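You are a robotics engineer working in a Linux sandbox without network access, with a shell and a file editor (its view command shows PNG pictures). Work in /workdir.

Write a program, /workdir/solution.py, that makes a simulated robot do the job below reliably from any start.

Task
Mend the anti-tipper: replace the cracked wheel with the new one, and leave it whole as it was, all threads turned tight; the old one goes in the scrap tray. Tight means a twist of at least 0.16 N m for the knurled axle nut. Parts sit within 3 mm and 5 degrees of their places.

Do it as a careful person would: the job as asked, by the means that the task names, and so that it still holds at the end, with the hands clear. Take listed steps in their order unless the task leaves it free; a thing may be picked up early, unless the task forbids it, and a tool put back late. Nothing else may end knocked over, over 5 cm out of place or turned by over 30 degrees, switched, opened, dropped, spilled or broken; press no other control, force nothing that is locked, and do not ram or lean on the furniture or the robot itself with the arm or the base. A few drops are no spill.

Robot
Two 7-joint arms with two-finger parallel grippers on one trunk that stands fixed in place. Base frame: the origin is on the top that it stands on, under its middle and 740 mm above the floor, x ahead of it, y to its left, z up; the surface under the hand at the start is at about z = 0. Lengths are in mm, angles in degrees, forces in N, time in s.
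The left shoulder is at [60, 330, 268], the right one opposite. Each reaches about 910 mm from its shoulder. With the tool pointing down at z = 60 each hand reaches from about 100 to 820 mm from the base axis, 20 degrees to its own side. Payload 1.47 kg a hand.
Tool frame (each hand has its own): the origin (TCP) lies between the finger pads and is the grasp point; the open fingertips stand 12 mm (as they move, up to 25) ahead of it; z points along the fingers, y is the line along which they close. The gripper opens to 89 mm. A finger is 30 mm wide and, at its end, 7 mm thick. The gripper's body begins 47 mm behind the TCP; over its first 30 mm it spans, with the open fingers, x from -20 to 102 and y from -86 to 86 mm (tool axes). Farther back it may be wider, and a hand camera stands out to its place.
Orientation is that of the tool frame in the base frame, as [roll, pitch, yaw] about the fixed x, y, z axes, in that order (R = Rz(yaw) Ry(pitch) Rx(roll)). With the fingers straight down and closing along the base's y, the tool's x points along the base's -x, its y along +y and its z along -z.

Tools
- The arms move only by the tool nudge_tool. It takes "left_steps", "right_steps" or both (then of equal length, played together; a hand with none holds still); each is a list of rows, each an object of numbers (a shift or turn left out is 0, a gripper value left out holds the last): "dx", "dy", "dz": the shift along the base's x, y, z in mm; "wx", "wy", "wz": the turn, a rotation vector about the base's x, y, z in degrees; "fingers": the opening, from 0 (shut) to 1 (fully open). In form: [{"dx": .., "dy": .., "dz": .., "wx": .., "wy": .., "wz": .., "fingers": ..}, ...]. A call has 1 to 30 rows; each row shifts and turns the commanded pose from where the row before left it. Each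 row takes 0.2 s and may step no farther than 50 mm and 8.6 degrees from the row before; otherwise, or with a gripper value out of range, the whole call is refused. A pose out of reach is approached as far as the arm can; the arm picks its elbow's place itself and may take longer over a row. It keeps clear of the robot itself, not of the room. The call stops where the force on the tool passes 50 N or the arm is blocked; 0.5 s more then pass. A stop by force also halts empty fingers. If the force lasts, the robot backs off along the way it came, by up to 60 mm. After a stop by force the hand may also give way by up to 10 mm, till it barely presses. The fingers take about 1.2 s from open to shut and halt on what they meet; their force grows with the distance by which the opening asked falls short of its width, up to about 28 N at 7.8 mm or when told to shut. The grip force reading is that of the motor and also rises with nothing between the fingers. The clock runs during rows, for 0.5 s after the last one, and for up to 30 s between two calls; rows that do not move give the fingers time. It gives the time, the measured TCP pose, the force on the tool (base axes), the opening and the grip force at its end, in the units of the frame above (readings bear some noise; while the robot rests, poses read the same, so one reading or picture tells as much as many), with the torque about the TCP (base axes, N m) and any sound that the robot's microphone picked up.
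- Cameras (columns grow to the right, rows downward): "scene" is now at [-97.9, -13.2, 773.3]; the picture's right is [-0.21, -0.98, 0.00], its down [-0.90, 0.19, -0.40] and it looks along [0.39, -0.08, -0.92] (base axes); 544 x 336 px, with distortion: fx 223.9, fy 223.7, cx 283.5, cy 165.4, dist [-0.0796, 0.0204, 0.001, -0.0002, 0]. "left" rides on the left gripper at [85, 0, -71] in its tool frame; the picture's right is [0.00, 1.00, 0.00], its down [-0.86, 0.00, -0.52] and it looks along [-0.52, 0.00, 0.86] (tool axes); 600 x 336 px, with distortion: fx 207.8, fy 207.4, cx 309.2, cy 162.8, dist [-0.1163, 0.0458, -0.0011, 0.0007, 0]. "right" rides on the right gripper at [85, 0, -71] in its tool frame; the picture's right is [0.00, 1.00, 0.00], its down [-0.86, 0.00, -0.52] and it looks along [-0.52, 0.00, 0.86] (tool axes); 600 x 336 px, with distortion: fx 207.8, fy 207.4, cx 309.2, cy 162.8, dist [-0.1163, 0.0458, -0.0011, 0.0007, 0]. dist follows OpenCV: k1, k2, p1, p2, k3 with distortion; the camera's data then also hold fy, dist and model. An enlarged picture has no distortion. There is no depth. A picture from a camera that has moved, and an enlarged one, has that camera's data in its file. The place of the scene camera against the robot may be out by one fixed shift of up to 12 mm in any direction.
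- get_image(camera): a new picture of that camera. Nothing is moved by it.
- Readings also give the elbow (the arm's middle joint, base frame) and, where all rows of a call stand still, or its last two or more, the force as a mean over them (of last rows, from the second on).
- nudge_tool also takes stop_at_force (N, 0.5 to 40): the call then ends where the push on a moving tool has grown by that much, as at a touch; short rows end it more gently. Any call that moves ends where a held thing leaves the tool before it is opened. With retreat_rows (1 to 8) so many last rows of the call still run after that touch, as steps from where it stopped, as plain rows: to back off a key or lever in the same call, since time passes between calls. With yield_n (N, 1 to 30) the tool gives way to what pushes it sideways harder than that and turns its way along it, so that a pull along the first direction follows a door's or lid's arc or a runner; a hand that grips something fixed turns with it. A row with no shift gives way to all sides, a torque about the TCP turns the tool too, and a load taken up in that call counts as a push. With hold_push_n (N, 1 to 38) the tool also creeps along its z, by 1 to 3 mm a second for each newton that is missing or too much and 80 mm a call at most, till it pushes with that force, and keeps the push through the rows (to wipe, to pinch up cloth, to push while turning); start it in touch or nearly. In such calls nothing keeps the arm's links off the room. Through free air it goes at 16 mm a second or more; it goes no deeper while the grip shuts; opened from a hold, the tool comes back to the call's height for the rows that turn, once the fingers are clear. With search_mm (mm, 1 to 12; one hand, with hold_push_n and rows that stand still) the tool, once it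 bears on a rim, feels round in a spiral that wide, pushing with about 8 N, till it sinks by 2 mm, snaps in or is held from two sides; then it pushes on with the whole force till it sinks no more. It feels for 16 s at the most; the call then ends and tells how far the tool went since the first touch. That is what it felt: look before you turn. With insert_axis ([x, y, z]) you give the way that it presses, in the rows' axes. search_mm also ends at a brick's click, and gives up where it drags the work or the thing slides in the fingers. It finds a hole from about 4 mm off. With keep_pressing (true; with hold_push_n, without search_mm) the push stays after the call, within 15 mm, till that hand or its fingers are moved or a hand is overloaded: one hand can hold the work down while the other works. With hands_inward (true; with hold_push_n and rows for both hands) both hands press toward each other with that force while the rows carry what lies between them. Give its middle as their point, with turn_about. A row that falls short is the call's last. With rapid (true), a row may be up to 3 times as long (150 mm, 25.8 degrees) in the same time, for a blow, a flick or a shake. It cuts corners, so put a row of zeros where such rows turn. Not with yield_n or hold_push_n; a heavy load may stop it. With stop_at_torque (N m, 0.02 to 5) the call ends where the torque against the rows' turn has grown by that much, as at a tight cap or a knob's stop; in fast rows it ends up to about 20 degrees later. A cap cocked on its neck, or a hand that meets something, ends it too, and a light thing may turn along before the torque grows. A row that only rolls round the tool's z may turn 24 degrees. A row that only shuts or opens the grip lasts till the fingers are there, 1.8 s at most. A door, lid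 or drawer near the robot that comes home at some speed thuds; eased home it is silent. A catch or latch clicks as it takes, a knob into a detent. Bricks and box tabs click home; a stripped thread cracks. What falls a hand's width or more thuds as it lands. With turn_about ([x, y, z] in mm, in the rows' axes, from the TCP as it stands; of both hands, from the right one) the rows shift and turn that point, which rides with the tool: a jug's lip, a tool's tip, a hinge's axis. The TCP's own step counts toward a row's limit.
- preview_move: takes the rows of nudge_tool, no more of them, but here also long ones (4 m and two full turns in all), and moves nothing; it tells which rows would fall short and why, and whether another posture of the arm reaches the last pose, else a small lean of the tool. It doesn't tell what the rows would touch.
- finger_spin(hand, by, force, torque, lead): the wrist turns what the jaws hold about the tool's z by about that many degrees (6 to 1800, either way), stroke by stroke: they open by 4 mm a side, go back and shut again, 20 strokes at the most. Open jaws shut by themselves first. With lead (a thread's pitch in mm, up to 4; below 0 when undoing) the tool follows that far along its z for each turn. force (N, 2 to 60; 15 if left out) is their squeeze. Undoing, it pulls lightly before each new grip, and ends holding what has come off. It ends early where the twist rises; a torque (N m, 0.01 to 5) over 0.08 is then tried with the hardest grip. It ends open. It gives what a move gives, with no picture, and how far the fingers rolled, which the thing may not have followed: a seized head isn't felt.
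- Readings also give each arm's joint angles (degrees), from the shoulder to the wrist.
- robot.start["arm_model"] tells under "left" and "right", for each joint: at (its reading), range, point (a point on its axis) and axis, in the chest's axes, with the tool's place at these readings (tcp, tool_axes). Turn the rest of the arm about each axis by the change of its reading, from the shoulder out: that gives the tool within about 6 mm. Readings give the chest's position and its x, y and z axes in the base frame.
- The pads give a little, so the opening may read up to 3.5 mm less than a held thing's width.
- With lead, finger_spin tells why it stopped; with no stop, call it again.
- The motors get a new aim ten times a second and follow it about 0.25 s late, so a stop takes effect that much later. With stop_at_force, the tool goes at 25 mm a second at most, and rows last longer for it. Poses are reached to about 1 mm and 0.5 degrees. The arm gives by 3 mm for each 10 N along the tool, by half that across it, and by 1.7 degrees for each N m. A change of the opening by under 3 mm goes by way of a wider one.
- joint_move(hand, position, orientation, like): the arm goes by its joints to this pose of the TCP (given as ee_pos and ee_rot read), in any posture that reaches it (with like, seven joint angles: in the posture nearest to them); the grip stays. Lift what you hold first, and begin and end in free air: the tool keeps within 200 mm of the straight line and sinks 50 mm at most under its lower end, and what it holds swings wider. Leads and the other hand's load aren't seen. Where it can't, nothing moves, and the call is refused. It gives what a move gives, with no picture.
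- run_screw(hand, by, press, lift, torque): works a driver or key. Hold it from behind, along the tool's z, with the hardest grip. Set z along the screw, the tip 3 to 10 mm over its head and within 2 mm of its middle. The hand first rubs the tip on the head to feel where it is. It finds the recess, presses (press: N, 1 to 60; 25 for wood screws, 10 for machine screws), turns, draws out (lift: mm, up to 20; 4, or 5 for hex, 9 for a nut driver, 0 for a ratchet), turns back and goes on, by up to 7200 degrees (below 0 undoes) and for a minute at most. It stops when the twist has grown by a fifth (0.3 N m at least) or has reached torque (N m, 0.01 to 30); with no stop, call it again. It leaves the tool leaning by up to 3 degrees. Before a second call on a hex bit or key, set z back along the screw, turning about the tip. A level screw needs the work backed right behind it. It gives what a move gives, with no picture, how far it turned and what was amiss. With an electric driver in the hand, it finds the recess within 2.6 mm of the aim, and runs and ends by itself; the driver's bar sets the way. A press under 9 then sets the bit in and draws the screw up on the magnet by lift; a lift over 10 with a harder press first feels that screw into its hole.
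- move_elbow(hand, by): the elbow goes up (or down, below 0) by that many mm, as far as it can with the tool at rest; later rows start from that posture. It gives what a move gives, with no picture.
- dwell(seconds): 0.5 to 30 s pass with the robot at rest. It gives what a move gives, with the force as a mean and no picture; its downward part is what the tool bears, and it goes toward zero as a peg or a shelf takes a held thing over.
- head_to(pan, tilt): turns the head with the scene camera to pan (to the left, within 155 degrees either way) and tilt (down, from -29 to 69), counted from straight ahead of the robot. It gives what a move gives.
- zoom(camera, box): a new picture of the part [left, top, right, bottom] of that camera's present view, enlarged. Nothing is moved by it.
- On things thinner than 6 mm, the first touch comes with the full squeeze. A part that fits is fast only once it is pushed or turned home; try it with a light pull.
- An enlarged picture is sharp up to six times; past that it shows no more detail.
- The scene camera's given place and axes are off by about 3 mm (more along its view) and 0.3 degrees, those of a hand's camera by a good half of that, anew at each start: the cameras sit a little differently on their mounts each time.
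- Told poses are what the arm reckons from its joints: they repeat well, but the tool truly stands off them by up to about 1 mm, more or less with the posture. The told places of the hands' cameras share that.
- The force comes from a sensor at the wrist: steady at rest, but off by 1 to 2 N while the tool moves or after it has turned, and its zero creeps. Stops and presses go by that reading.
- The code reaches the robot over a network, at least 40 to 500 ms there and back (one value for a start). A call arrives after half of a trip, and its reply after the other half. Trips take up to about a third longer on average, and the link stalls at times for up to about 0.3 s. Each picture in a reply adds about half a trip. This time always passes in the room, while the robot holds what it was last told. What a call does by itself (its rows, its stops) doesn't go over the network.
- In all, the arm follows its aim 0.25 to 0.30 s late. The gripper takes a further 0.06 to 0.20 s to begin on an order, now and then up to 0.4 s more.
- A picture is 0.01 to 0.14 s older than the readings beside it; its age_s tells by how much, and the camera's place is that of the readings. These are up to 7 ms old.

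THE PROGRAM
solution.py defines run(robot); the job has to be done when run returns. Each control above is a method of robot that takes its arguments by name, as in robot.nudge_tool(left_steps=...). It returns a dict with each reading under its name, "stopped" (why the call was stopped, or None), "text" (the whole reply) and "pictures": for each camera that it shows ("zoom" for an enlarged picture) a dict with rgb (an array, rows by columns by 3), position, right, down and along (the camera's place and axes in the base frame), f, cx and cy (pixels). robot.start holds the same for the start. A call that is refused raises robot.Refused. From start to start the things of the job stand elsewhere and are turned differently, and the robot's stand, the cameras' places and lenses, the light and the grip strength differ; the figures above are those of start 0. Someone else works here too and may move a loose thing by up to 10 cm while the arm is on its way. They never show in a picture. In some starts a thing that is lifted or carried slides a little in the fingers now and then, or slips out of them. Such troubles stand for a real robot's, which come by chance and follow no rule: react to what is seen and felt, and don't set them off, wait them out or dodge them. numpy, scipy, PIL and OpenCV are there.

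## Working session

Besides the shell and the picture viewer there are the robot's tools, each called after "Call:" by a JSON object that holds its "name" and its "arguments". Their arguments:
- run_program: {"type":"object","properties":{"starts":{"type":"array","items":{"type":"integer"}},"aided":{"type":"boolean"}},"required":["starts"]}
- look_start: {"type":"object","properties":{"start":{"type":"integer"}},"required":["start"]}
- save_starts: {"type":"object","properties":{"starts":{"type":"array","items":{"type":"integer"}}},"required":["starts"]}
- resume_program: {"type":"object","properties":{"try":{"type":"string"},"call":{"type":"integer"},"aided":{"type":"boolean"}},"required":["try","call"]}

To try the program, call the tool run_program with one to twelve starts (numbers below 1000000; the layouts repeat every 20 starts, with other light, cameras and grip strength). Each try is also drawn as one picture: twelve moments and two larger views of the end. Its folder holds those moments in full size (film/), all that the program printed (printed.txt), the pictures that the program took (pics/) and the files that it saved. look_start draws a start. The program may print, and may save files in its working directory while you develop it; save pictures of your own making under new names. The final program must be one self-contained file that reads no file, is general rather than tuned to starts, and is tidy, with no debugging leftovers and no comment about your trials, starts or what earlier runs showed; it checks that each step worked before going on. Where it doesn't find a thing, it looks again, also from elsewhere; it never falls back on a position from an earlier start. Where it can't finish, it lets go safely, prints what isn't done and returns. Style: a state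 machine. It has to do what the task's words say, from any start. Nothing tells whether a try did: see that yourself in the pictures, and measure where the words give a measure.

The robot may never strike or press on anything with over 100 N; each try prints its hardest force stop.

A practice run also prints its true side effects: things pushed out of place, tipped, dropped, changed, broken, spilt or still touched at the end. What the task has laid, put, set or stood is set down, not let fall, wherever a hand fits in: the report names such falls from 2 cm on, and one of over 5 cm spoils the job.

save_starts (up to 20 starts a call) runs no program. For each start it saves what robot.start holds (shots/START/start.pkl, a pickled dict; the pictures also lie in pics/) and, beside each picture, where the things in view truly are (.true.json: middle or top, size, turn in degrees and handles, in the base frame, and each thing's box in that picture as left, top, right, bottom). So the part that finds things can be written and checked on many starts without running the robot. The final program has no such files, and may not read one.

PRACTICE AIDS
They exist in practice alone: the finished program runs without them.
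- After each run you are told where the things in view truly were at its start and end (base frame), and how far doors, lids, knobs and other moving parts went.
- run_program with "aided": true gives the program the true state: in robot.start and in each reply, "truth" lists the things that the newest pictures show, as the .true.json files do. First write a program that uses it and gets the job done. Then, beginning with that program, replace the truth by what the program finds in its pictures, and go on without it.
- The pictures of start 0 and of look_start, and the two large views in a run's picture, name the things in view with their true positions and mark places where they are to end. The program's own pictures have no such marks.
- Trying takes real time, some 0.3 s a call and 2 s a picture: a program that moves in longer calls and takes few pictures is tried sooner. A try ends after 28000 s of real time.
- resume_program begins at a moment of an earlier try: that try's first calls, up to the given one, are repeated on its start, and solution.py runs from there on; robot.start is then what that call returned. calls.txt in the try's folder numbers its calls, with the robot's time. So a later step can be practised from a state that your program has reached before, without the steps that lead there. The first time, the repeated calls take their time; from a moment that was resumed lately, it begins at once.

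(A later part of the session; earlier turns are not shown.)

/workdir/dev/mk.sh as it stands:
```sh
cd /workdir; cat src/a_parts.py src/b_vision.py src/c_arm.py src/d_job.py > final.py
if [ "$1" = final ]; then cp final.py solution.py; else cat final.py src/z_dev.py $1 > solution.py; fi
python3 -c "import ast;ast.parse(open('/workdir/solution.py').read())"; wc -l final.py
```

```bash
cd /workdir; cat src/d_job.py
```

```text
# ---------------------------------------------------------------------------- the job

GOOD_MATCH = 0.7        # for a part that may be anywhere
FAIR_MATCH = 0.58       # for a part in the one place where it is looked for
ATTEMPTS = 8
WORK_CENTRE, WORK_REACH = np.array([200.0, 20.0, 0.0]), np.array([230.0, 340.0, 0.0])


class State(Enum):
    SURVEY = 'find the work'
    CAP_OFF = 'take off the cap'
    NUT_OFF = 'take off the nut'
    SCRAP = 'lay the cracked wheel in the scrap tray'
    WHEEL_ON = 'put on the new wheel'
    NUT_ON = 'put on the nut'
    TIGHTEN = 'tighten the nut'
    CAP_ON = 'put on the cap'
    CHECK = 'check the finished work'
    DONE = 'nothing'


class Job:
    def __init__(self, robot):
        self.robot = robot
        self.arms = [Arm(robot, 'left'), Arm(robot, 'right')]
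        self.scene = Camera(robot, 'scene')
        self.axle = self.tray = self.room = None
        self.mounted = [OLD_WHEEL, NUT, CAP]
        self.scrapped = False   # whether the cracked wheel has been laid down in the tray
        self.last_seen = {NEW_WHEEL: WORK_CENTRE}
        self.decoys = []        # (part, place) of things that only look like a part

    # ------------------------------------------------------------------ looking

    def survey(self):
        """Move the hands out of the scene camera's way and map the table."""
        for arm in self.arms:
            arm.go_home()
        view = self.scene.close_up(self.scene.wide(), WORK_CENTRE, WORK_REACH)
        self.tray = spot_tray(view, WORK_CENTRE, 360) or self.tray
        lying = {}
        for part in self.last_seen:
            if part not in self.mounted and not self.holder(part):
                lying.update({part: Place(place, UP) for place in self.candidates(view, part, WORK_CENTRE, 420)[:1]})
        if self.axle is not None:
            self.room = Room(view, self.axle, self.tray, lying)
        return view

    def views(self):
        """Views of the table, for as long as more are asked for: from the head, then from each hand."""
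        yield self.survey()
        for y in (360, 120, -60):
            for arm in self.arms:
                self.park_others(arm)
                arm.go(*arm.ways_over(np.r_[320, arm.side * y, 320, 0, 0, 0])[0])
                yield arm.look()

    def candidates(self, view, part, centre, half):
        """Where the part may be lying, the likeliest first."""
        known = self.last_seen[part]
        found = [(score - np.linalg.norm(place[:2] - known[:2]) / 1000, place)
                 for score, place in spot(view, part, centre, half, part.half)
                 if not any(other is part and np.linalg.norm(place - decoy) < 15 for other, decoy in self.decoys)]
        return [place for _, place in sorted(found, key=lambda pair: -pair[0])]

    def see_lying(self, arm, part, centre):
        """The exact place of the part if it lies near `centre`, or None."""
        wide = arm.look()
        for guess in self.candidates(wide, part, centre, 120)[:2]:
            view = arm.camera.close_up(wide, guess, 1.3 * part.radius + 6)
            place = fit_resting(view, part, guess, self.room.floor(guess), (8, 8, 0.5, 5, 5, 20))
            if place.match > GOOD_MATCH:
                self.last_seen[part], self.room.lying[part] = place.centre, place
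                return place
        return None

    def see_on_axle(self, arm, part):
        """The part's exact place on the axle, at whatever height, or None."""
        view = arm.look(at_height(arm.axle, part.seat + 5), part.radius + 6)
        places = [fit(view, [part], Place(at_height(arm.axle, z), UP), (0.5, 0.5, 8, 2, 2, 0.1))
                  for z in np.arange(part.seat, STUD_TOP + part.half, 10)]
        places = [place for place in places if place.match > FAIR_MATCH and place.centre[2] > part.seat - 4
                  and np.linalg.norm(place.centre[:2] - arm.axle) < 3]
        return max(places, key=lambda place: place.match, default=None)

    def see_held(self, arm):
        """The exact place of the part in the fingers, or None; a part that has slid gets its hold set right."""
        part, pose = arm.load.part, arm.pose
        centre, axes = to_base(pose, arm.load.centre), orientation(pose).as_matrix()
        view = arm.look(centre, part.radius + 8)
        swivels = Rotation.from_rotvec([side * tilt * axes[:, 1] for tilt in part.tilts for side in (1, -1)], True)
        place = max((fit(view, [part], Place(centre, axis), (5, 0.5, 3, 2, 10, 2), axes) for axis in swivels.apply(UP)),
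                    key=lambda place: place.support)
        if place.match < FAIR_MATCH:
            return None
        if place.tilt > 4 or np.linalg.norm(place.centre - centre) > 4:
            arm.load = Hold.of(part, place, pose)
        return place

    def calibrate(self, arm):
        """Look at the axle from two opposite sides; that tells both its place and the camera's error."""
        sightings = []
        for side in (-90, 90):
            options = [(3 * abs(turn), np.r_[self.axle, TRAVEL_Z, 0, 0, side + turn]) for turn in range(-30, 31, 15)]
            self.travel(options, CAP, [arm])
            wide = arm.look()
            rough = spot(wide, OLD_WHEEL, self.axle, 40, OLD_WHEEL.seat)
            if not rough:
                raise Setback('the axle is not where it was seen')
            view = arm.camera.close_up(wide, rough[0][1] + 10 * UP, 36)
            place = fit(view, self.mounted, Place(rough[0][1], UP), (8, 8, 4, 0.3, 0.3, 0.1))
            if place.match < GOOD_MATCH:
                raise Setback('the wheel, nut and cap do not show clearly')
            sightings.append((place.centre, arm.camera.carrier))
        terms = np.vstack([np.hstack([np.eye(3)[:, :2], carrier]) for _, carrier in sightings])
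        values = np.concatenate([centre - OLD_WHEEL.seat * UP for centre, _ in sightings])
        answer = np.linalg.lstsq(terms, values, rcond=None)[0]
        arm.axle, arm.camera.error = answer[:2], arm.camera.error + answer[2:]

    # ------------------------------------------------------------------ planning

    def holder(self, part):
        return next((arm for arm in self.arms if arm.load and arm.load.part is part), None)

    def park_others(self, arm):
        for other in self.arms:
            if other is not arm:
                other.go_home()

    def crowding(self, pose, part):
        """The cost of what stands near the hand in this pose."""
        points = to_base(pose, hand_points(part))
        clear = self.room.clearance(points, pose)
        return np.sum(np.clip(10 - clear, 0, 20) ** 2) / 100 + 20 * (clear.min() < 2) + 1000 * (points[:, 2].min() < 0.5)

    def route(self, arm, goal, part):
        """A way over the pose from which the hand can get down to it, or None."""
        def brushes(way):
            poses = [pose for a, b in zip(way, way[1:]) for pose in poses_between(a, b, 40, 20) if pose[2] < HIGH_Z]
            return any(self.crowding(pose, part) > 20 for pose in poses)
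        return next((way for way in sorted(arm.ways_over(goal), key=brushes) if arm.reaches([*way, goal])), None)

    def plan(self, options, part, arms):
        """Of the (cost, pose) options and the arms, the best pair that is in reach; and the way there."""
        costs = np.array([cost + self.crowding(pose, part) for cost, pose in options])
        poses = np.array([pose for _, pose in options])
        for _ in range(25):
            (cost, goal), arm = min(((arm.choose(costs, poses), arm) for arm in arms), key=lambda pair: pair[0][0])
            if cost > 500:
                break
            self.park_others(arm)
            way = self.route(arm, goal, part)
            if way:
                return arm, goal, way
            arm.failed.append(goal)
        raise Setback(f'no hand can reach the place for the {part.name}')

    def travel(self, options, part, arms):
        """Bring the best arm over the best of the poses; returns both."""
        arm, goal, way = self.plan(options, part, arms)
        with arm.trying(goal):
            arm.go(*way)
        return arm, goal

    def over_axle(self, hold, arms):
        """Bring one of the arms over the axle, headed so that it can work there with this hold."""
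        seat = at_height(self.axle, hold.part.seat)
        arm, goal = self.travel([(0, hold.pose(seat, hold.lean, heading)) for heading in HEADINGS], hold.part, arms)
        arm.go(shifted(arm.aim, at_height(arm.axle - self.axle, 0)))
        return arm

    def tray_spots(self):
        along = turn_2d(self.tray.yaw)[:, 0]
        return [(abs(shift) / 18, at_height(self.tray.centre + shift * along, TRAY_FLOOR)) for shift in (0, 18, -18)]

    # ------------------------------------------------------------------ handling

    def close_in(self, arm, part):
        """From over the axle, bring the open fingers round the part there."""
        arm.open(part.opening)
        place = self.see_on_axle(arm, part)
        if place is None:
            arm.failed.append(with_z(arm.aim, part.seat + part.depth))
            raise Setback(f'the {part.name} does not show on the axle')
        arm.ease_to(np.r_[arm.axle, place.centre[2] + part.depth, 0, 0, arm.aim[5]])
        return place

    def reach_for(self, part, spots):
        """Bring over the axle the arm that can best take the part from there to one of the spots."""
        hold = Hold.square(part)
        return self.over_axle(hold, [self.plan(hold.settings(spots), part, self.arms)[0]])

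    def lift_off(self, arm, part):
        arm.grip(Hold.square(part))
        arm.go(with_z(arm.aim, STUD_TOP + part.half + part.depth + 8), step=4, stop_at_force=20)
        self.mounted.remove(part)
        self.last_seen[part] = arm.pose[:3]
        arm.rise()

    def find_lying(self, part):
        """Look for a loose part till a hand's camera sees it closely; returns that arm and the part's place."""
        tried = []
        for view in self.views():
            for centre in self.candidates(view, part, WORK_CENTRE, 420)[:2]:
                if all(np.linalg.norm(centre - other) > 20 for other in tried):
                    tried.append(centre)
                    arm, goal = self.travel(grasps(part, Place(centre, UP)), part, self.arms)
                    arm.open(part.opening)
                    place = self.see_lying(arm, part, centre)
                    if place:
                        return arm, place
                    arm.failed.append(goal)
        raise Setback(f'the {part.name} does not show anywhere')

    def pick_up(self, part):
        """Take the part from where it lies, following it if it is moved."""
        arm, place = self.find_lying(part)
        for _ in range(4):
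            arm, goal = self.travel(grasps(part, place), part, self.arms)
            arm.open(part.opening)
            planned = place
            for gap in (2 * part.stand(place.tilt) + 10, 0):
                place = self.see_lying(arm, part, place.centre)
                if place is None:
                    raise Setback(f'the {part.name} is no longer where it was seen')
                shift = place.centre - planned.centre
                if (np.linalg.norm(shift) > 8 or angle_between(place.axis, planned.axis) > 12
                        or not arm.reaches([shifted(goal, shift)])):
                    break
                with arm.trying(goal):
                    arm.ease_to(shifted(goal, shift + gap * UP))
            else:
                arm.grip(Hold.of(part, place, arm.aim))
                arm.rise()
                return arm
        raise Setback(f'the {part.name} keeps moving')

    def set_down(self, arm, goal):
        """Lower the load till it bears at about this pose, and let go."""
        part = arm.load.part
        self.last_seen[part] = goal[:3]
        arm.ease_to(with_z(goal, goal[2] + 14))
        if arm.move(with_z(goal, goal[2] - 10), step=2, stop_at_force=3):
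            arm.failed.append(goal)
            raise Setback(f'nothing bears the {part.name}')
        arm.open(part.opening)
        arm.rise()

    def set_aside(self, arm):
        """Set the load down on a bare part of the table, as near to upright as the hand can turn it."""
        part = arm.load.part
        _, goal = self.travel(arm.load.settings(self.room.free_spots()), part, [arm])
        below = to_base(goal, arm.load.centre)
        if goal[4] > -30 and arm.look().kinds(square_grid(below, part.radius + 8, 2.0), 0)['table'].mean() < 0.5:
            arm.failed.append(goal)
            raise Setback(f'the place for the {part.name} is not bare')
        self.set_down(arm, goal)

    def fetch(self, part):
        """Bring the part over the axle, upright and firmly held; returns the arm and the part's place."""
        for _ in range(6):
            arm = self.holder(part)
            if arm:
                self.survey()
            else:
                arm = self.pick_up(part)
            if -45 <= arm.load.lean <= 35 and arm.load.overhang(arm.load.lean) < part.half:
                self.over_axle(arm.load, [arm])
                place = self.see_held(arm)
                if place and place.tilt < 4 and -4 < part.half - arm.load.overhang(arm.load.lean) < part.half + 4:
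                    return arm, place
            self.set_aside(arm)
        raise Setback(f'the {part.name} does not sit square in the fingers')

    def put_on(self, part, height):
        """Set the part on the axle with its middle at `height`, and look that it is there."""
        if part in self.mounted:
            arm = self.over_axle(Hold.square(part), self.arms)
            below = self.close_in(arm, part).centre[2] - arm.aim[2]
            arm.grip(Hold.square(part))
        else:
            arm, place = self.fetch(part)
            below = place.centre[2] - arm.pose[2]
            mouth = place.centre - part.half * place.axis
            arm.go(np.r_[arm.pose[:2] + arm.axle - mouth[:2], arm.aim[2:]])
        arm.move(with_z(arm.aim, height - below), step=3, stop_at_force=3)
        for _ in range(3):
            arm.nudge([{'dz': 0.0}] * 10, hold_push_n=part.push, search_mm=4, insert_axis=[0, 0, -1])
            arm.aim = arm.pose
            if arm.pose[2] + below < height + 2.5:
                break
        else:
            raise Setback(f'the {part.name} does not go down on the axle')
        arm.open(part.opening)
        if abs(arm.aim[4]) > 15:
            self.over_axle(Hold.square(part), [arm])
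        place = self.see_on_axle(arm, part)
        if place is None or place.centre[2] > height + 1.3 or place.tilt > 5:
            raise Setback(f'the {part.name} does not sit in its place')
        if part not in self.mounted:
            self.mounted.append(part)

    def is_on_axle(self, part):
        """Look for the part on the axle, from a second side if it does not show from the first."""
        for _ in range(2):
            arm = self.over_axle(Hold.square(part), self.arms)
            if self.see_on_axle(arm, part):
                return True
            arm.failed.append(with_z(arm.aim, part.seat + part.depth))
        del arm.failed[-1]
        return False

    def recover(self, part):
        """After a setback: free the hands, and find out whether the part in work is on the axle."""
        for arm in self.arms:
            arm.lift_clear()
        if part and not (part is OLD_WHEEL and NEW_WHEEL in self.mounted):
            there = not self.holder(part) and self.is_on_axle(part)
            self.mounted = [other for other in self.mounted if other is not part] + [part] * there
            self.last_seen.setdefault(part, at_height(self.axle, 0))

    # ------------------------------------------------------------------ the states

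    def find_work(self):
        self.robot.head_to(pan=0, tilt=67)
        for view in self.views():
            found = spot(view, OLD_WHEEL, WORK_CENTRE, 400, OLD_WHEEL.seat)
            if found:
                break
        else:
            raise Setback('the cracked wheel does not show')
        self.axle = found[0][1][:2]
        view = self.survey()
        self.decoys = [(part, place) for part in (CAP, NUT)
                       for _, place in spot(view, part, WORK_CENTRE, 420, part.half)
                       if np.linalg.norm(place[:2] - self.axle) > 80]
        for arm in self.arms:
            self.calibrate(arm)
        exact = np.mean([arm.axle for arm in self.arms], 0)
        for _, place in spot(view, OLD_WHEEL, exact, 30, OLD_WHEEL.seat)[:1]:
            self.scene.error[:2] += place[:2] - exact
            self.decoys = [(part, decoy - at_height(place[:2] - exact, 0)) for part, decoy in self.decoys]
        self.axle = exact
        return State.CAP_OFF

    def take_off_cap(self):
        self.survey()
        if CAP in self.mounted:
            arm = self.reach_for(CAP, self.room.free_spots())
            self.close_in(arm, CAP)
            self.lift_off(arm, CAP)
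        if self.holder(CAP):
            self.set_aside(self.holder(CAP))
        return State.NUT_OFF

    def take_off_nut(self):
        self.survey()
        if NUT in self.mounted:
            arm = self.reach_for(NUT, self.room.free_spots())
            for _ in range(8):
                self.close_in(arm, NUT)
                if 'come off' in arm.spin(-720, force=60):
                    break
            else:
                raise Setback('the nut does not come off')
            self.lift_off(arm, NUT)
        if self.holder(NUT):
            self.set_aside(self.holder(NUT))
        return State.SCRAP

    def scrap_wheel(self):
        self.tray = next(filter(None, (spot_tray(view, WORK_CENTRE, 360) for view in self.views())), None)
        if self.tray is None:
            raise Setback('the scrap tray does not show')
        self.room.tray = self.tray
        if self.scrapped and self.wheel_in_tray():
            return State.CHECK if CAP in self.mounted else State.WHEEL_ON
        if OLD_WHEEL in self.mounted:
            arm = self.reach_for(OLD_WHEEL, self.tray_spots())
            self.close_in(arm, OLD_WHEEL)
            self.lift_off(arm, OLD_WHEEL)
        self.scrapped = self.wheel_in_tray()
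        arm = self.holder(OLD_WHEEL) or self.pick_up(OLD_WHEEL)
        for _ in range(4):
            _, goal = self.travel(arm.load.settings(self.tray_spots()), OLD_WHEEL, [arm])
            planned = self.tray
            self.tray = self.room.tray = spot_tray(arm.look(), planned.centre, 120) or planned
            shift = at_height(self.tray.centre - planned.centre, 0)
            if (np.linalg.norm(shift) < 6 and abs(near_angle(2 * (self.tray.yaw - planned.yaw), 0)) < 20
                    and arm.reaches([shifted(goal, shift)])):
                self.set_down(arm, shifted(goal, shift))
                self.scrapped = True
                return State.SCRAP
        raise Setback('the scrap tray keeps moving')

    def wheel_in_tray(self):
        place = self.room.lying.get(OLD_WHEEL)
        return place is not None and self.tray.beyond(place.centre) < 6 - OLD_WHEEL.radius

    def put_on_wheel(self):
        self.put_on(NEW_WHEEL, NEW_WHEEL.seat)
        return State.NUT_ON

    def put_on_nut(self):
        self.put_on(NUT, NUT.seat + THREAD_LENGTH)
        return State.TIGHTEN

    def tighten_nut(self):
        if NUT not in self.mounted:
            return State.NUT_ON
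        hold = Hold.square(NUT)
        arm = self.over_axle(hold, [min(self.arms, key=lambda arm: np.linalg.norm(arm.aim[:2] - self.axle))])
        for _ in range(8):
            self.close_in(arm, NUT)
            if 'twist' in arm.spin(720, force=30, torque=0.25):
                break
        if self.close_in(arm, NUT).centre[2] > NUT.seat + 1.3:
            arm.spin(-360, force=60)
            raise Setback('the nut does not run down its thread')
        self.over_axle(hold, [arm])
        self.close_in(arm, NUT)
        idle = arm.twist()
        arm.grip(hold)
        peak = idle
        for _ in range(10):
            arm.move(arm.aim - [0, 0, 0, 0, 0, 4])
            peak = max(peak, arm.twist())
        arm.open(NUT.opening)
        twist = peak - max(idle, arm.twist())
        if twist < TIGHT + 0.03:
            raise Setback(f'the nut took only {twist:.2f} N m')
        print(f'The nut is tight: {twist:.2f} N m.')
        return State.CAP_ON

    def put_on_cap(self):
        self.put_on(CAP, CAP.seat)
        return State.CHECK

    def check(self):
        self.survey()
        if not self.wheel_in_tray():
            return State.SCRAP
        if CAP not in self.mounted:
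            return State.CAP_ON
        arm = self.over_axle(Hold.square(CAP), self.arms)
        seat = at_height(arm.axle, NEW_WHEEL.seat)
        place = fit(arm.look(seat + 10 * UP, 36), [NEW_WHEEL, NUT, CAP], Place(seat, UP), (1, 1, 3, 2, 2, 0.1))
        arm.go_home()
        if place.match < FAIR_MATCH or np.linalg.norm(place.centre - seat) > 3 or place.tilt > 5:
            raise Setback('the wheel, nut and cap do not show in their places')
        return State.DONE

    def run(self):
        steps = {State.SURVEY: (self.find_work, None),
                 State.CAP_OFF: (self.take_off_cap, CAP),
                 State.NUT_OFF: (self.take_off_nut, NUT),
                 State.SCRAP: (self.scrap_wheel, OLD_WHEEL),
                 State.WHEEL_ON: (self.put_on_wheel, NEW_WHEEL),
                 State.NUT_ON: (self.put_on_nut, NUT),
                 State.TIGHTEN: (self.tighten_nut, NUT),
                 State.CAP_ON: (self.put_on_cap, CAP),
                 State.CHECK: (self.check, CAP)}
        visits = dict.fromkeys(steps, 0)
        state, upset = State.SURVEY, False
        while state is not State.DONE and visits[state] < ATTEMPTS:
            visits[state] += 1
            step, part = steps[state]
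            try:
                if upset:
                    self.recover(part)
                state, upset = step(), False
                for arm in self.arms:
                    arm.failed.clear()
            except (Setback, self.robot.Refused) as trouble:
                print(f'While trying to {state.value}: {trouble}.')
                upset = True
        if state is State.DONE:
            print('The anti-tipper is mended.')
        else:
            self.give_up(list(steps)[list(steps).index(state):])

    def give_up(self, left_over):
        """Set down what the hands hold, move them clear, and tell what is left to do."""
        for arm in self.arms * 3:
            try:
                arm.lift_clear()
                if arm.load:
                    self.set_aside(arm)
                arm.go_home()
            except (Setback, self.robot.Refused) as trouble:
                print(f'While moving clear: {trouble}.')
        print('Not done:', '; '.join(state.value for state in left_over))


def run(robot):
    Job(robot).run()
```

```bash
cd /workdir; cat src/z_dev.py; cat dev/p3.py; cat dev/chaos.py; cat dev/dry.py; ls runs
```

```text
# ---- development only: logging against the truth
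import json as _json, traceback as _tb, pickle as _pk
_LOG=open('log.txt','w',buffering=1); _REC=[]
_NAMES={'cracked wheel':'cracked wheel','new wheel':'new wheel','axle nut':'knurled axle nut','axle cap':'axle cap'}
np.set_printoptions(precision=1,suppress=True,linewidth=200)
_STD=('ee_pos','ee_rot','ft_force','wrist_torque','opening','gripper_force','joint angles','elbow')
class _Proxy:
    def __init__(s,r): s._r=r; s.n=0; s.t=0; s.truth={}; s.start=r.start; s.Refused=r.Refused; s.pv=0; s.pic=-1; s.job=None; s.quiet=0
    def __getattr__(s,name):
        f=getattr(s._r,name)
        def call(**k):
            s.n+=1
            r=f(**k)
            if name=='preview_move': s.pv+=1; return r
            s.t=r.get('time',s.t)
            if name in('get_image','zoom'):
                s.pic+=1; s.truth={}
                for t in r.get('truth',[]):
                    if 'centre' in t: s.truth[t['name']]=t
            else:
                ex=[l.replace('the force on the tool changed by as much as was asked; the commanded pose now lies on the row','TOUCH@@').split('@@')[0].replace('approached as far as the arm can: ','')[:170] for l in r['text'].split('\n') if l and not l.startswith(('left_','right_','chest','head','time','left joints allow','right joints allow','stops so far'))]
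                h=k.get('hand') or ('left' if 'left_steps' in k else 'right')
                if ex or name!='nudge_tool': log(name,h,{a:b for a,b in k.items() if 'steps' not in a and a not in('hand','insert_axis','position','orientation','like')},r[h+'_ee_pos'],r[h+'_ee_rot'],'op',r[h+'_opening'],ex)
            return r
        return call
def log(*a): print('%4d %6.1f'%(_P.n,_P.t),*a,file=_LOG)
def _true(part): return _P.truth.get(_NAMES[part.name])
def _show(tag,part,p):
    t=_true(part)
    if p is None: log('  ',tag,part.name,'NONE',t and (t['centre'],t['tilt']))
    else: log('  ',tag,part.name,p.centre,'tilt %.1f b %.0f m %.2f'%(p.tilt,p.bearing,p.match),*(('ERR',p.centre-t['centre'],'true tilt',t['tilt']) if t else ()))
def _rec(kind,view,stack,p,**k):
    _REC.append(dict(kind=kind,pic=_P.pic,stack=[q.name for q in stack],pos=view.position.tolist(),table=[float(x) for x in _P.table],centre=p.centre.tolist(),axis=p.axis.tolist(),match=p.match,true=_true(stack[0]),**k))
_fit=fit
def fit(view,stack,guess,slack,frame=np.eye(3)):
    p=_fit(view,stack,guess,slack,frame)
    if not _P.quiet: _rec('fit',view,stack,p,guess=guess.centre.tolist(),gaxis=guess.axis.tolist(),slack=list(slack),frame=frame.tolist())
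    if len(stack)>1: _show('stack',stack[0],p)
    return p
_fr=fit_resting
def fit_resting(view,part,point,floor,slack):
    _P.quiet=1; p=_fr(view,part,point,floor,slack); _P.quiet=0
    _rec('rest',view,[part],p,point=point.tolist(),floor=floor); _show('rest',part,p); return p
_Vi=View.__init__
def _vi(s,p,table,shift): _P.table=table; _Vi(s,p,table,shift)
View.__init__=_vi
def _wrap(name,after=None,cls=Job):
    f=getattr(cls,name)
    def g(s,*a,**k):
        if not after: log('>',name,*[getattr(x,'name',x) for x in a])
        r=f(s,*a,**k)
        if after: after(s,r,*a)
        return r
    setattr(cls,name,g)
def _pl(s,r,options,part,*a):
    log('   plan',part.name,r[0].name,r[1],'via' if len(r[2])>3 else '','previews',_P.pv,'clear %.0f'%s.room.clearance(to_base(r[1],hand_points(part)),r[1]).min()); _P.pv=0
def _sv(s,r):
    t=_P.truth.get('scrap tray')
    log('   survey tray',s.tray and (s.tray.centre,s.tray.yaw),t and (t['centre'][:2],t['yaw']),*([(p.name[:8],pl.centre[:2].round().tolist(),_true(p) and (round(np.linalg.norm(pl.centre[:2]-_true(p)['centre'][:2])),_true(p)['tilt'])) for p,pl in s.room.lying.items()] if s.room else []))
    if s.room:
        for p in s.last_seen:
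            if p not in s.room.lying and p not in s.mounted and not s.holder(p): log('   NOT SEEN',p.name,_true(p))
_wrap('plan',_pl); _wrap('survey',_sv); _wrap('calibrate',lambda s,r,arm: log('   calibrated',arm.name,arm.axle,arm.camera.error))
_wrap('see_on_axle',lambda s,r,arm,part:_show('on axle',part,r)); _wrap('see_held',lambda s,r,arm:_show('held',arm.load.part,r))
_wrap('grip',lambda s,r,hold: log('   grip',s.name,hold.part.name,hold.centre,hold.lean,'op',s.read('opening'),'q',s.read('joint angles').round(),'elbow',s.read('elbow').round()),Arm)
for _n in 'find_work take_off_cap take_off_nut scrap_wheel put_on_wheel put_on_nut tighten_nut put_on_cap check recover pick_up set_aside'.split(): _wrap(_n)
def _si(s,*a): Exception.__init__(s,*a); log('SETBACK',*a)
Setback.__init__=_si
_st=spot_tray
def spot_tray(view,centre,half):
    r=_st(view,centre,half); t=_P.truth.get('scrap tray')
    if half<200: log('   tray',r,t and (t['centre'],t['yaw']))
    return r
def main(job): job.run()
def run(robot):
    global _P
    _P=_Proxy(robot)
    try: main(Job(_P))
    except Exception as e: log(_tb.format_exc()); print('CRASH',repr(e))
    finally: _json.dump(_REC,open('fits.json','w'))

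# chaos: drop the load once in each state, at a random row of the carry
import random as _rnd
def main(job):
    rng=_rnd.Random(int(abs(sum(job.robot.start['left_ee_pos']))*1000)+SALT)
    done=set(); st={'left':None,'state':None}
    for n in 'take_off_cap take_off_nut scrap_wheel put_on_wheel put_on_nut put_on_cap'.split():
        def w(f,n=n):
            def g():
                st['state']=n; return f()
            return g
        setattr(job,n,w(getattr(job,n)))
    for arm in job.arms:
        def nudge(rows,arm=arm,f=arm.nudge,**o):
            if arm.load and st['state'] not in done and 'dx' in rows[0]:
                if st['left'] is None:
                    st['left']=rng.uniform(0,1)*(150 if st['state'] in ('take_off_cap','take_off_nut','scrap_wheel') else 230)+15
                for i,r in enumerate(rows):
                    st['left']-=np.linalg.norm([r['dx'],r['dy'],r['dz']])
                    if st['left']<0:
                        done.add(st['state']); st['left']=None; part=arm.load.part
                        if i and not f(rows[:i],**o): return False
                        k=arm.name+'_steps'; job.robot.nudge_tool(**{k:[dict(r,fingers=(2*part.radius+6)/89)]+[{'dz':0.0}]*3})
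                        arm.reply=job.robot.nudge_tool(**{k:[{'fingers':0.0}]}); arm.aim=arm.pose
                        job.robot.get_image(camera='scene')
                        log('CHAOS drop',part.name,'from',arm.aim,'to',_true(part) and (_true(part)['centre'],_true(part)['tilt']))
                        return f([{'dz':0.0}])
            elif not arm.load and not any(a.load for a in job.arms) and st['left'] is not None:
                st['left']=None
            return f(rows,**o)
        arm.nudge=nudge
    job.run()
SALT=0
import builtins as _b
def print(*a,**k):
    if k or 'While' not in a[0]: _b.print(*a,**k)
import glob,re,sys,itertools
for d in sorted(glob.glob('/workdir/runs/%s*'%sys.argv[1])):
    out=[]
    for l in open(d+'/log.txt'):
        n=l.split()[0] if l.split() else ''
        if 'CHAOS' in l:
            m=re.search(r'drop (.*) from \[\s*(\S+)\s+(\S+)\s+(\S+).* to (.*)',l)
            out.append('\n  %s DROP %s z%s>%s'%(n,m[1].replace('axle ','').replace(' wheel',''),m[4].split('.')[0],re.sub(r'\.0|[ \[\(\)]','',m[5])))
        elif 'SETBACK' in l and 'left the fingers' not in l:
            t=l.split('SETBACK')[1].strip()
            for a,b in (('no longer','gone'),('anywhere','unseen'),('keeps moving','moving'),('held up','held'),('can reach','reach'),('missed','missed'),('nothing bears','nobear'),('not bare','notbare'),('caught','caught'),('sit square','square'),('not go down','stuck'),('not sit in','unseated'),('show on the axle','offaxle')):
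                if a in t: t=b
            out.append(t)
        elif 'Traceback' in l: out.append('CRASH')
    print(d[-7:],' '.join(k+('*%d'%len(g) if len(g)>1 else '') for k,g in ((k,list(g)) for k,g in itertools.groupby(out))))
"""dry run: ideal mock robot, stubbed vision; catches coding errors only"""
import sys,os,pickle,glob,numpy as np,builtins,ast
sys.path.insert(0,'/workdir/dev'); from rect import load
from scipy.spatial.transform import Rotation as Rot
src=open('/workdir/solution.py').read()
os.makedirs('/tmp/dry',exist_ok=True); os.chdir('/tmp/dry')
import types; M=types.ModuleType('sol'); sys.modules['sol']=M; G=M.__dict__; exec(compile(src,'solution.py','exec'),G)
tree=ast.parse(src); stored={n.id for n in ast.walk(tree) if isinstance(n,ast.Name) and not isinstance(n.ctx,ast.Load)}|{a.arg for a in ast.walk(tree) if isinstance(a,ast.arg)}|{h.name for h in ast.walk(tree) if isinstance(h,(ast.ExceptHandler,ast.FunctionDef))}
print('undefined:',{n.id for n in ast.walk(tree) if isinstance(n,ast.Name)}-stored-set(G)-set(dir(builtins)))
class R:
    class Refused(Exception): pass
    def __init__(s):
        s.start=pickle.load(open('/workdir/shots/2/start.pkl','rb')); s.s={k:v for k,v in s.start.items() if k!='pictures'}; s.n=0; s.w=0
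    def rep(s,**k): s.s['time']+=1; return {**s.s,'stopped':None,'text':'',**k}
    def nudge_tool(s,left_steps=None,right_steps=None,**k):
        h='left' if left_steps else 'right'; rows=left_steps or right_steps; assert len(rows)<=30
        for r in rows:
            d=np.array([r.get(x,0) for x in('dx','dy','dz')]); w=np.array([r.get(x,0) for x in('wx','wy','wz')]); assert np.linalg.norm(d)<=50 and np.linalg.norm(w)<=8.6
            s.s[h+'_ee_pos']=list(s.s[h+'_ee_pos']+d); s.s[h+'_ee_rot']=list((Rot.from_rotvec(w,degrees=True)*Rot.from_euler('xyz',s.s[h+'_ee_rot'],degrees=True)).as_euler('xyz',degrees=True))
            j=list(s.s[h+'_joint angles']); j[6]+=w[2]*(1 if h=='left' else -1); s.s[h+'_joint angles']=j
            s.s[h+'_wrist_torque']=[0,0,0.3 if w[2]<0 else 0]
            if 'fingers' in r:
                s.s[h+'_opening']=r['fingers']*89 or s.s[h+'_opening']-15
        return s.rep(stopped='force' if k.get('stop_at_force')==3 else None)
    def preview_move(s,**k): assert len(list(k.values())[0])<=30; return dict(text='every row is in reach')
    def head_to(s,**k): return s.rep()
    def joint_move(s,hand,**k):
        j=list(s.s[hand+'_joint angles']); j[0]=j[2]=j[4]=0; s.s[hand+'_joint angles']=j; return s.rep()
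    def dwell(s,**k): return s.rep()
    def finger_spin(s,**k): return s.rep(text='it has come off; the twist at the wrist rose')
    def get_image(s,camera): return dict(pictures={camera:load('/workdir/runs/013_start2/pics/004_scene.png')},text='')
    def zoom(s,camera,box): return dict(pictures={'zoom':load('/workdir/runs/013_start2/pics/006_zoom.png')},text='')
f0,s0=G['fit'],G['spot']
def fit(view,stack,guess,*a,**k):
    if not G['_P'].quiet: f0(view,stack,guess,*a,**k)
    return G['Place'](guess.centre,guess.axis,0.9 if guess.axis[2]>0.9 else 0.5)
def spot(view,part,centre,half,height):
    r=s0(view,part,centre,half,height)
    if part.name=='cracked wheel' and height<30 and half>200: return [(1,np.array([150,138.,height]))]
    if part.name.startswith('axle'): return [(1,np.array([300.,60,height]) if part.name=='axle nut' else np.array([150.,-20,height]))] if G['_P'].n>45 else []
    return r or [(1,np.array([centre[0],centre[1],height]))]
G['fit'],G['spot']=fit,spot
k0=G['View'].kinds
def kinds(s,grid,z):
    r=k0(s,grid,z)
    if len(grid)<45: r['table'][:]=1
    return r
G['View'].kinds=kinds
import cProfile,pstats
cProfile.run("G['run'](R())",'/tmp/prof'); pstats.Stats('/tmp/prof').sort_stats('cumtime').print_stats(0 if len(sys.argv)<2 else 25)
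002_start1
003_start0
004_start0
005_start0
006_start0
007_start0
008_start0
009_start0
010_start0
011_start0
012_start0
013_start1
013_start10
013_start2
013_start3
013_start4
013_start5
013_start6
013_start7
013_start8
013_start9
014_start0
015_start0
016_start0
017_start0
018_start9
019_start9
020_start9
021_start9
022_start0
022_start15
022_start4
022_start9
023_start0
023_start15
023_start4
023_start9
024_start15
025_start15
026_start10
026_start17
026_start2
026_start4
027_start10
027_start17
027_start2
027_start4
028_start0
028_start21
028_start22
028_start23
028_start24
028_start25
028_start26
028_start27
028_start28
028_start29
028_start30
028_start31
029_start24
029_start29
029_start32
029_start33
029_start34
029_start35
029_start36
029_start37
029_start38
029_start39
030_start24
030_start29
030_start32
030_start33
030_start34
030_start35
030_start36
030_start37
030_start38
030_start39
```

```bash
cd /workdir; sh dev/mk.sh; python3 dev/dry.py 2>&1 | tail -12
```

```text
1210 final.py
undefined: set()
The nut is tight: 0.30 N m.
The anti-tipper is mended.
Wed Dec 23 11:54:47 2026    /tmp/prof

         4683501 function calls (4677547 primitive calls) in 35.321 seconds
```

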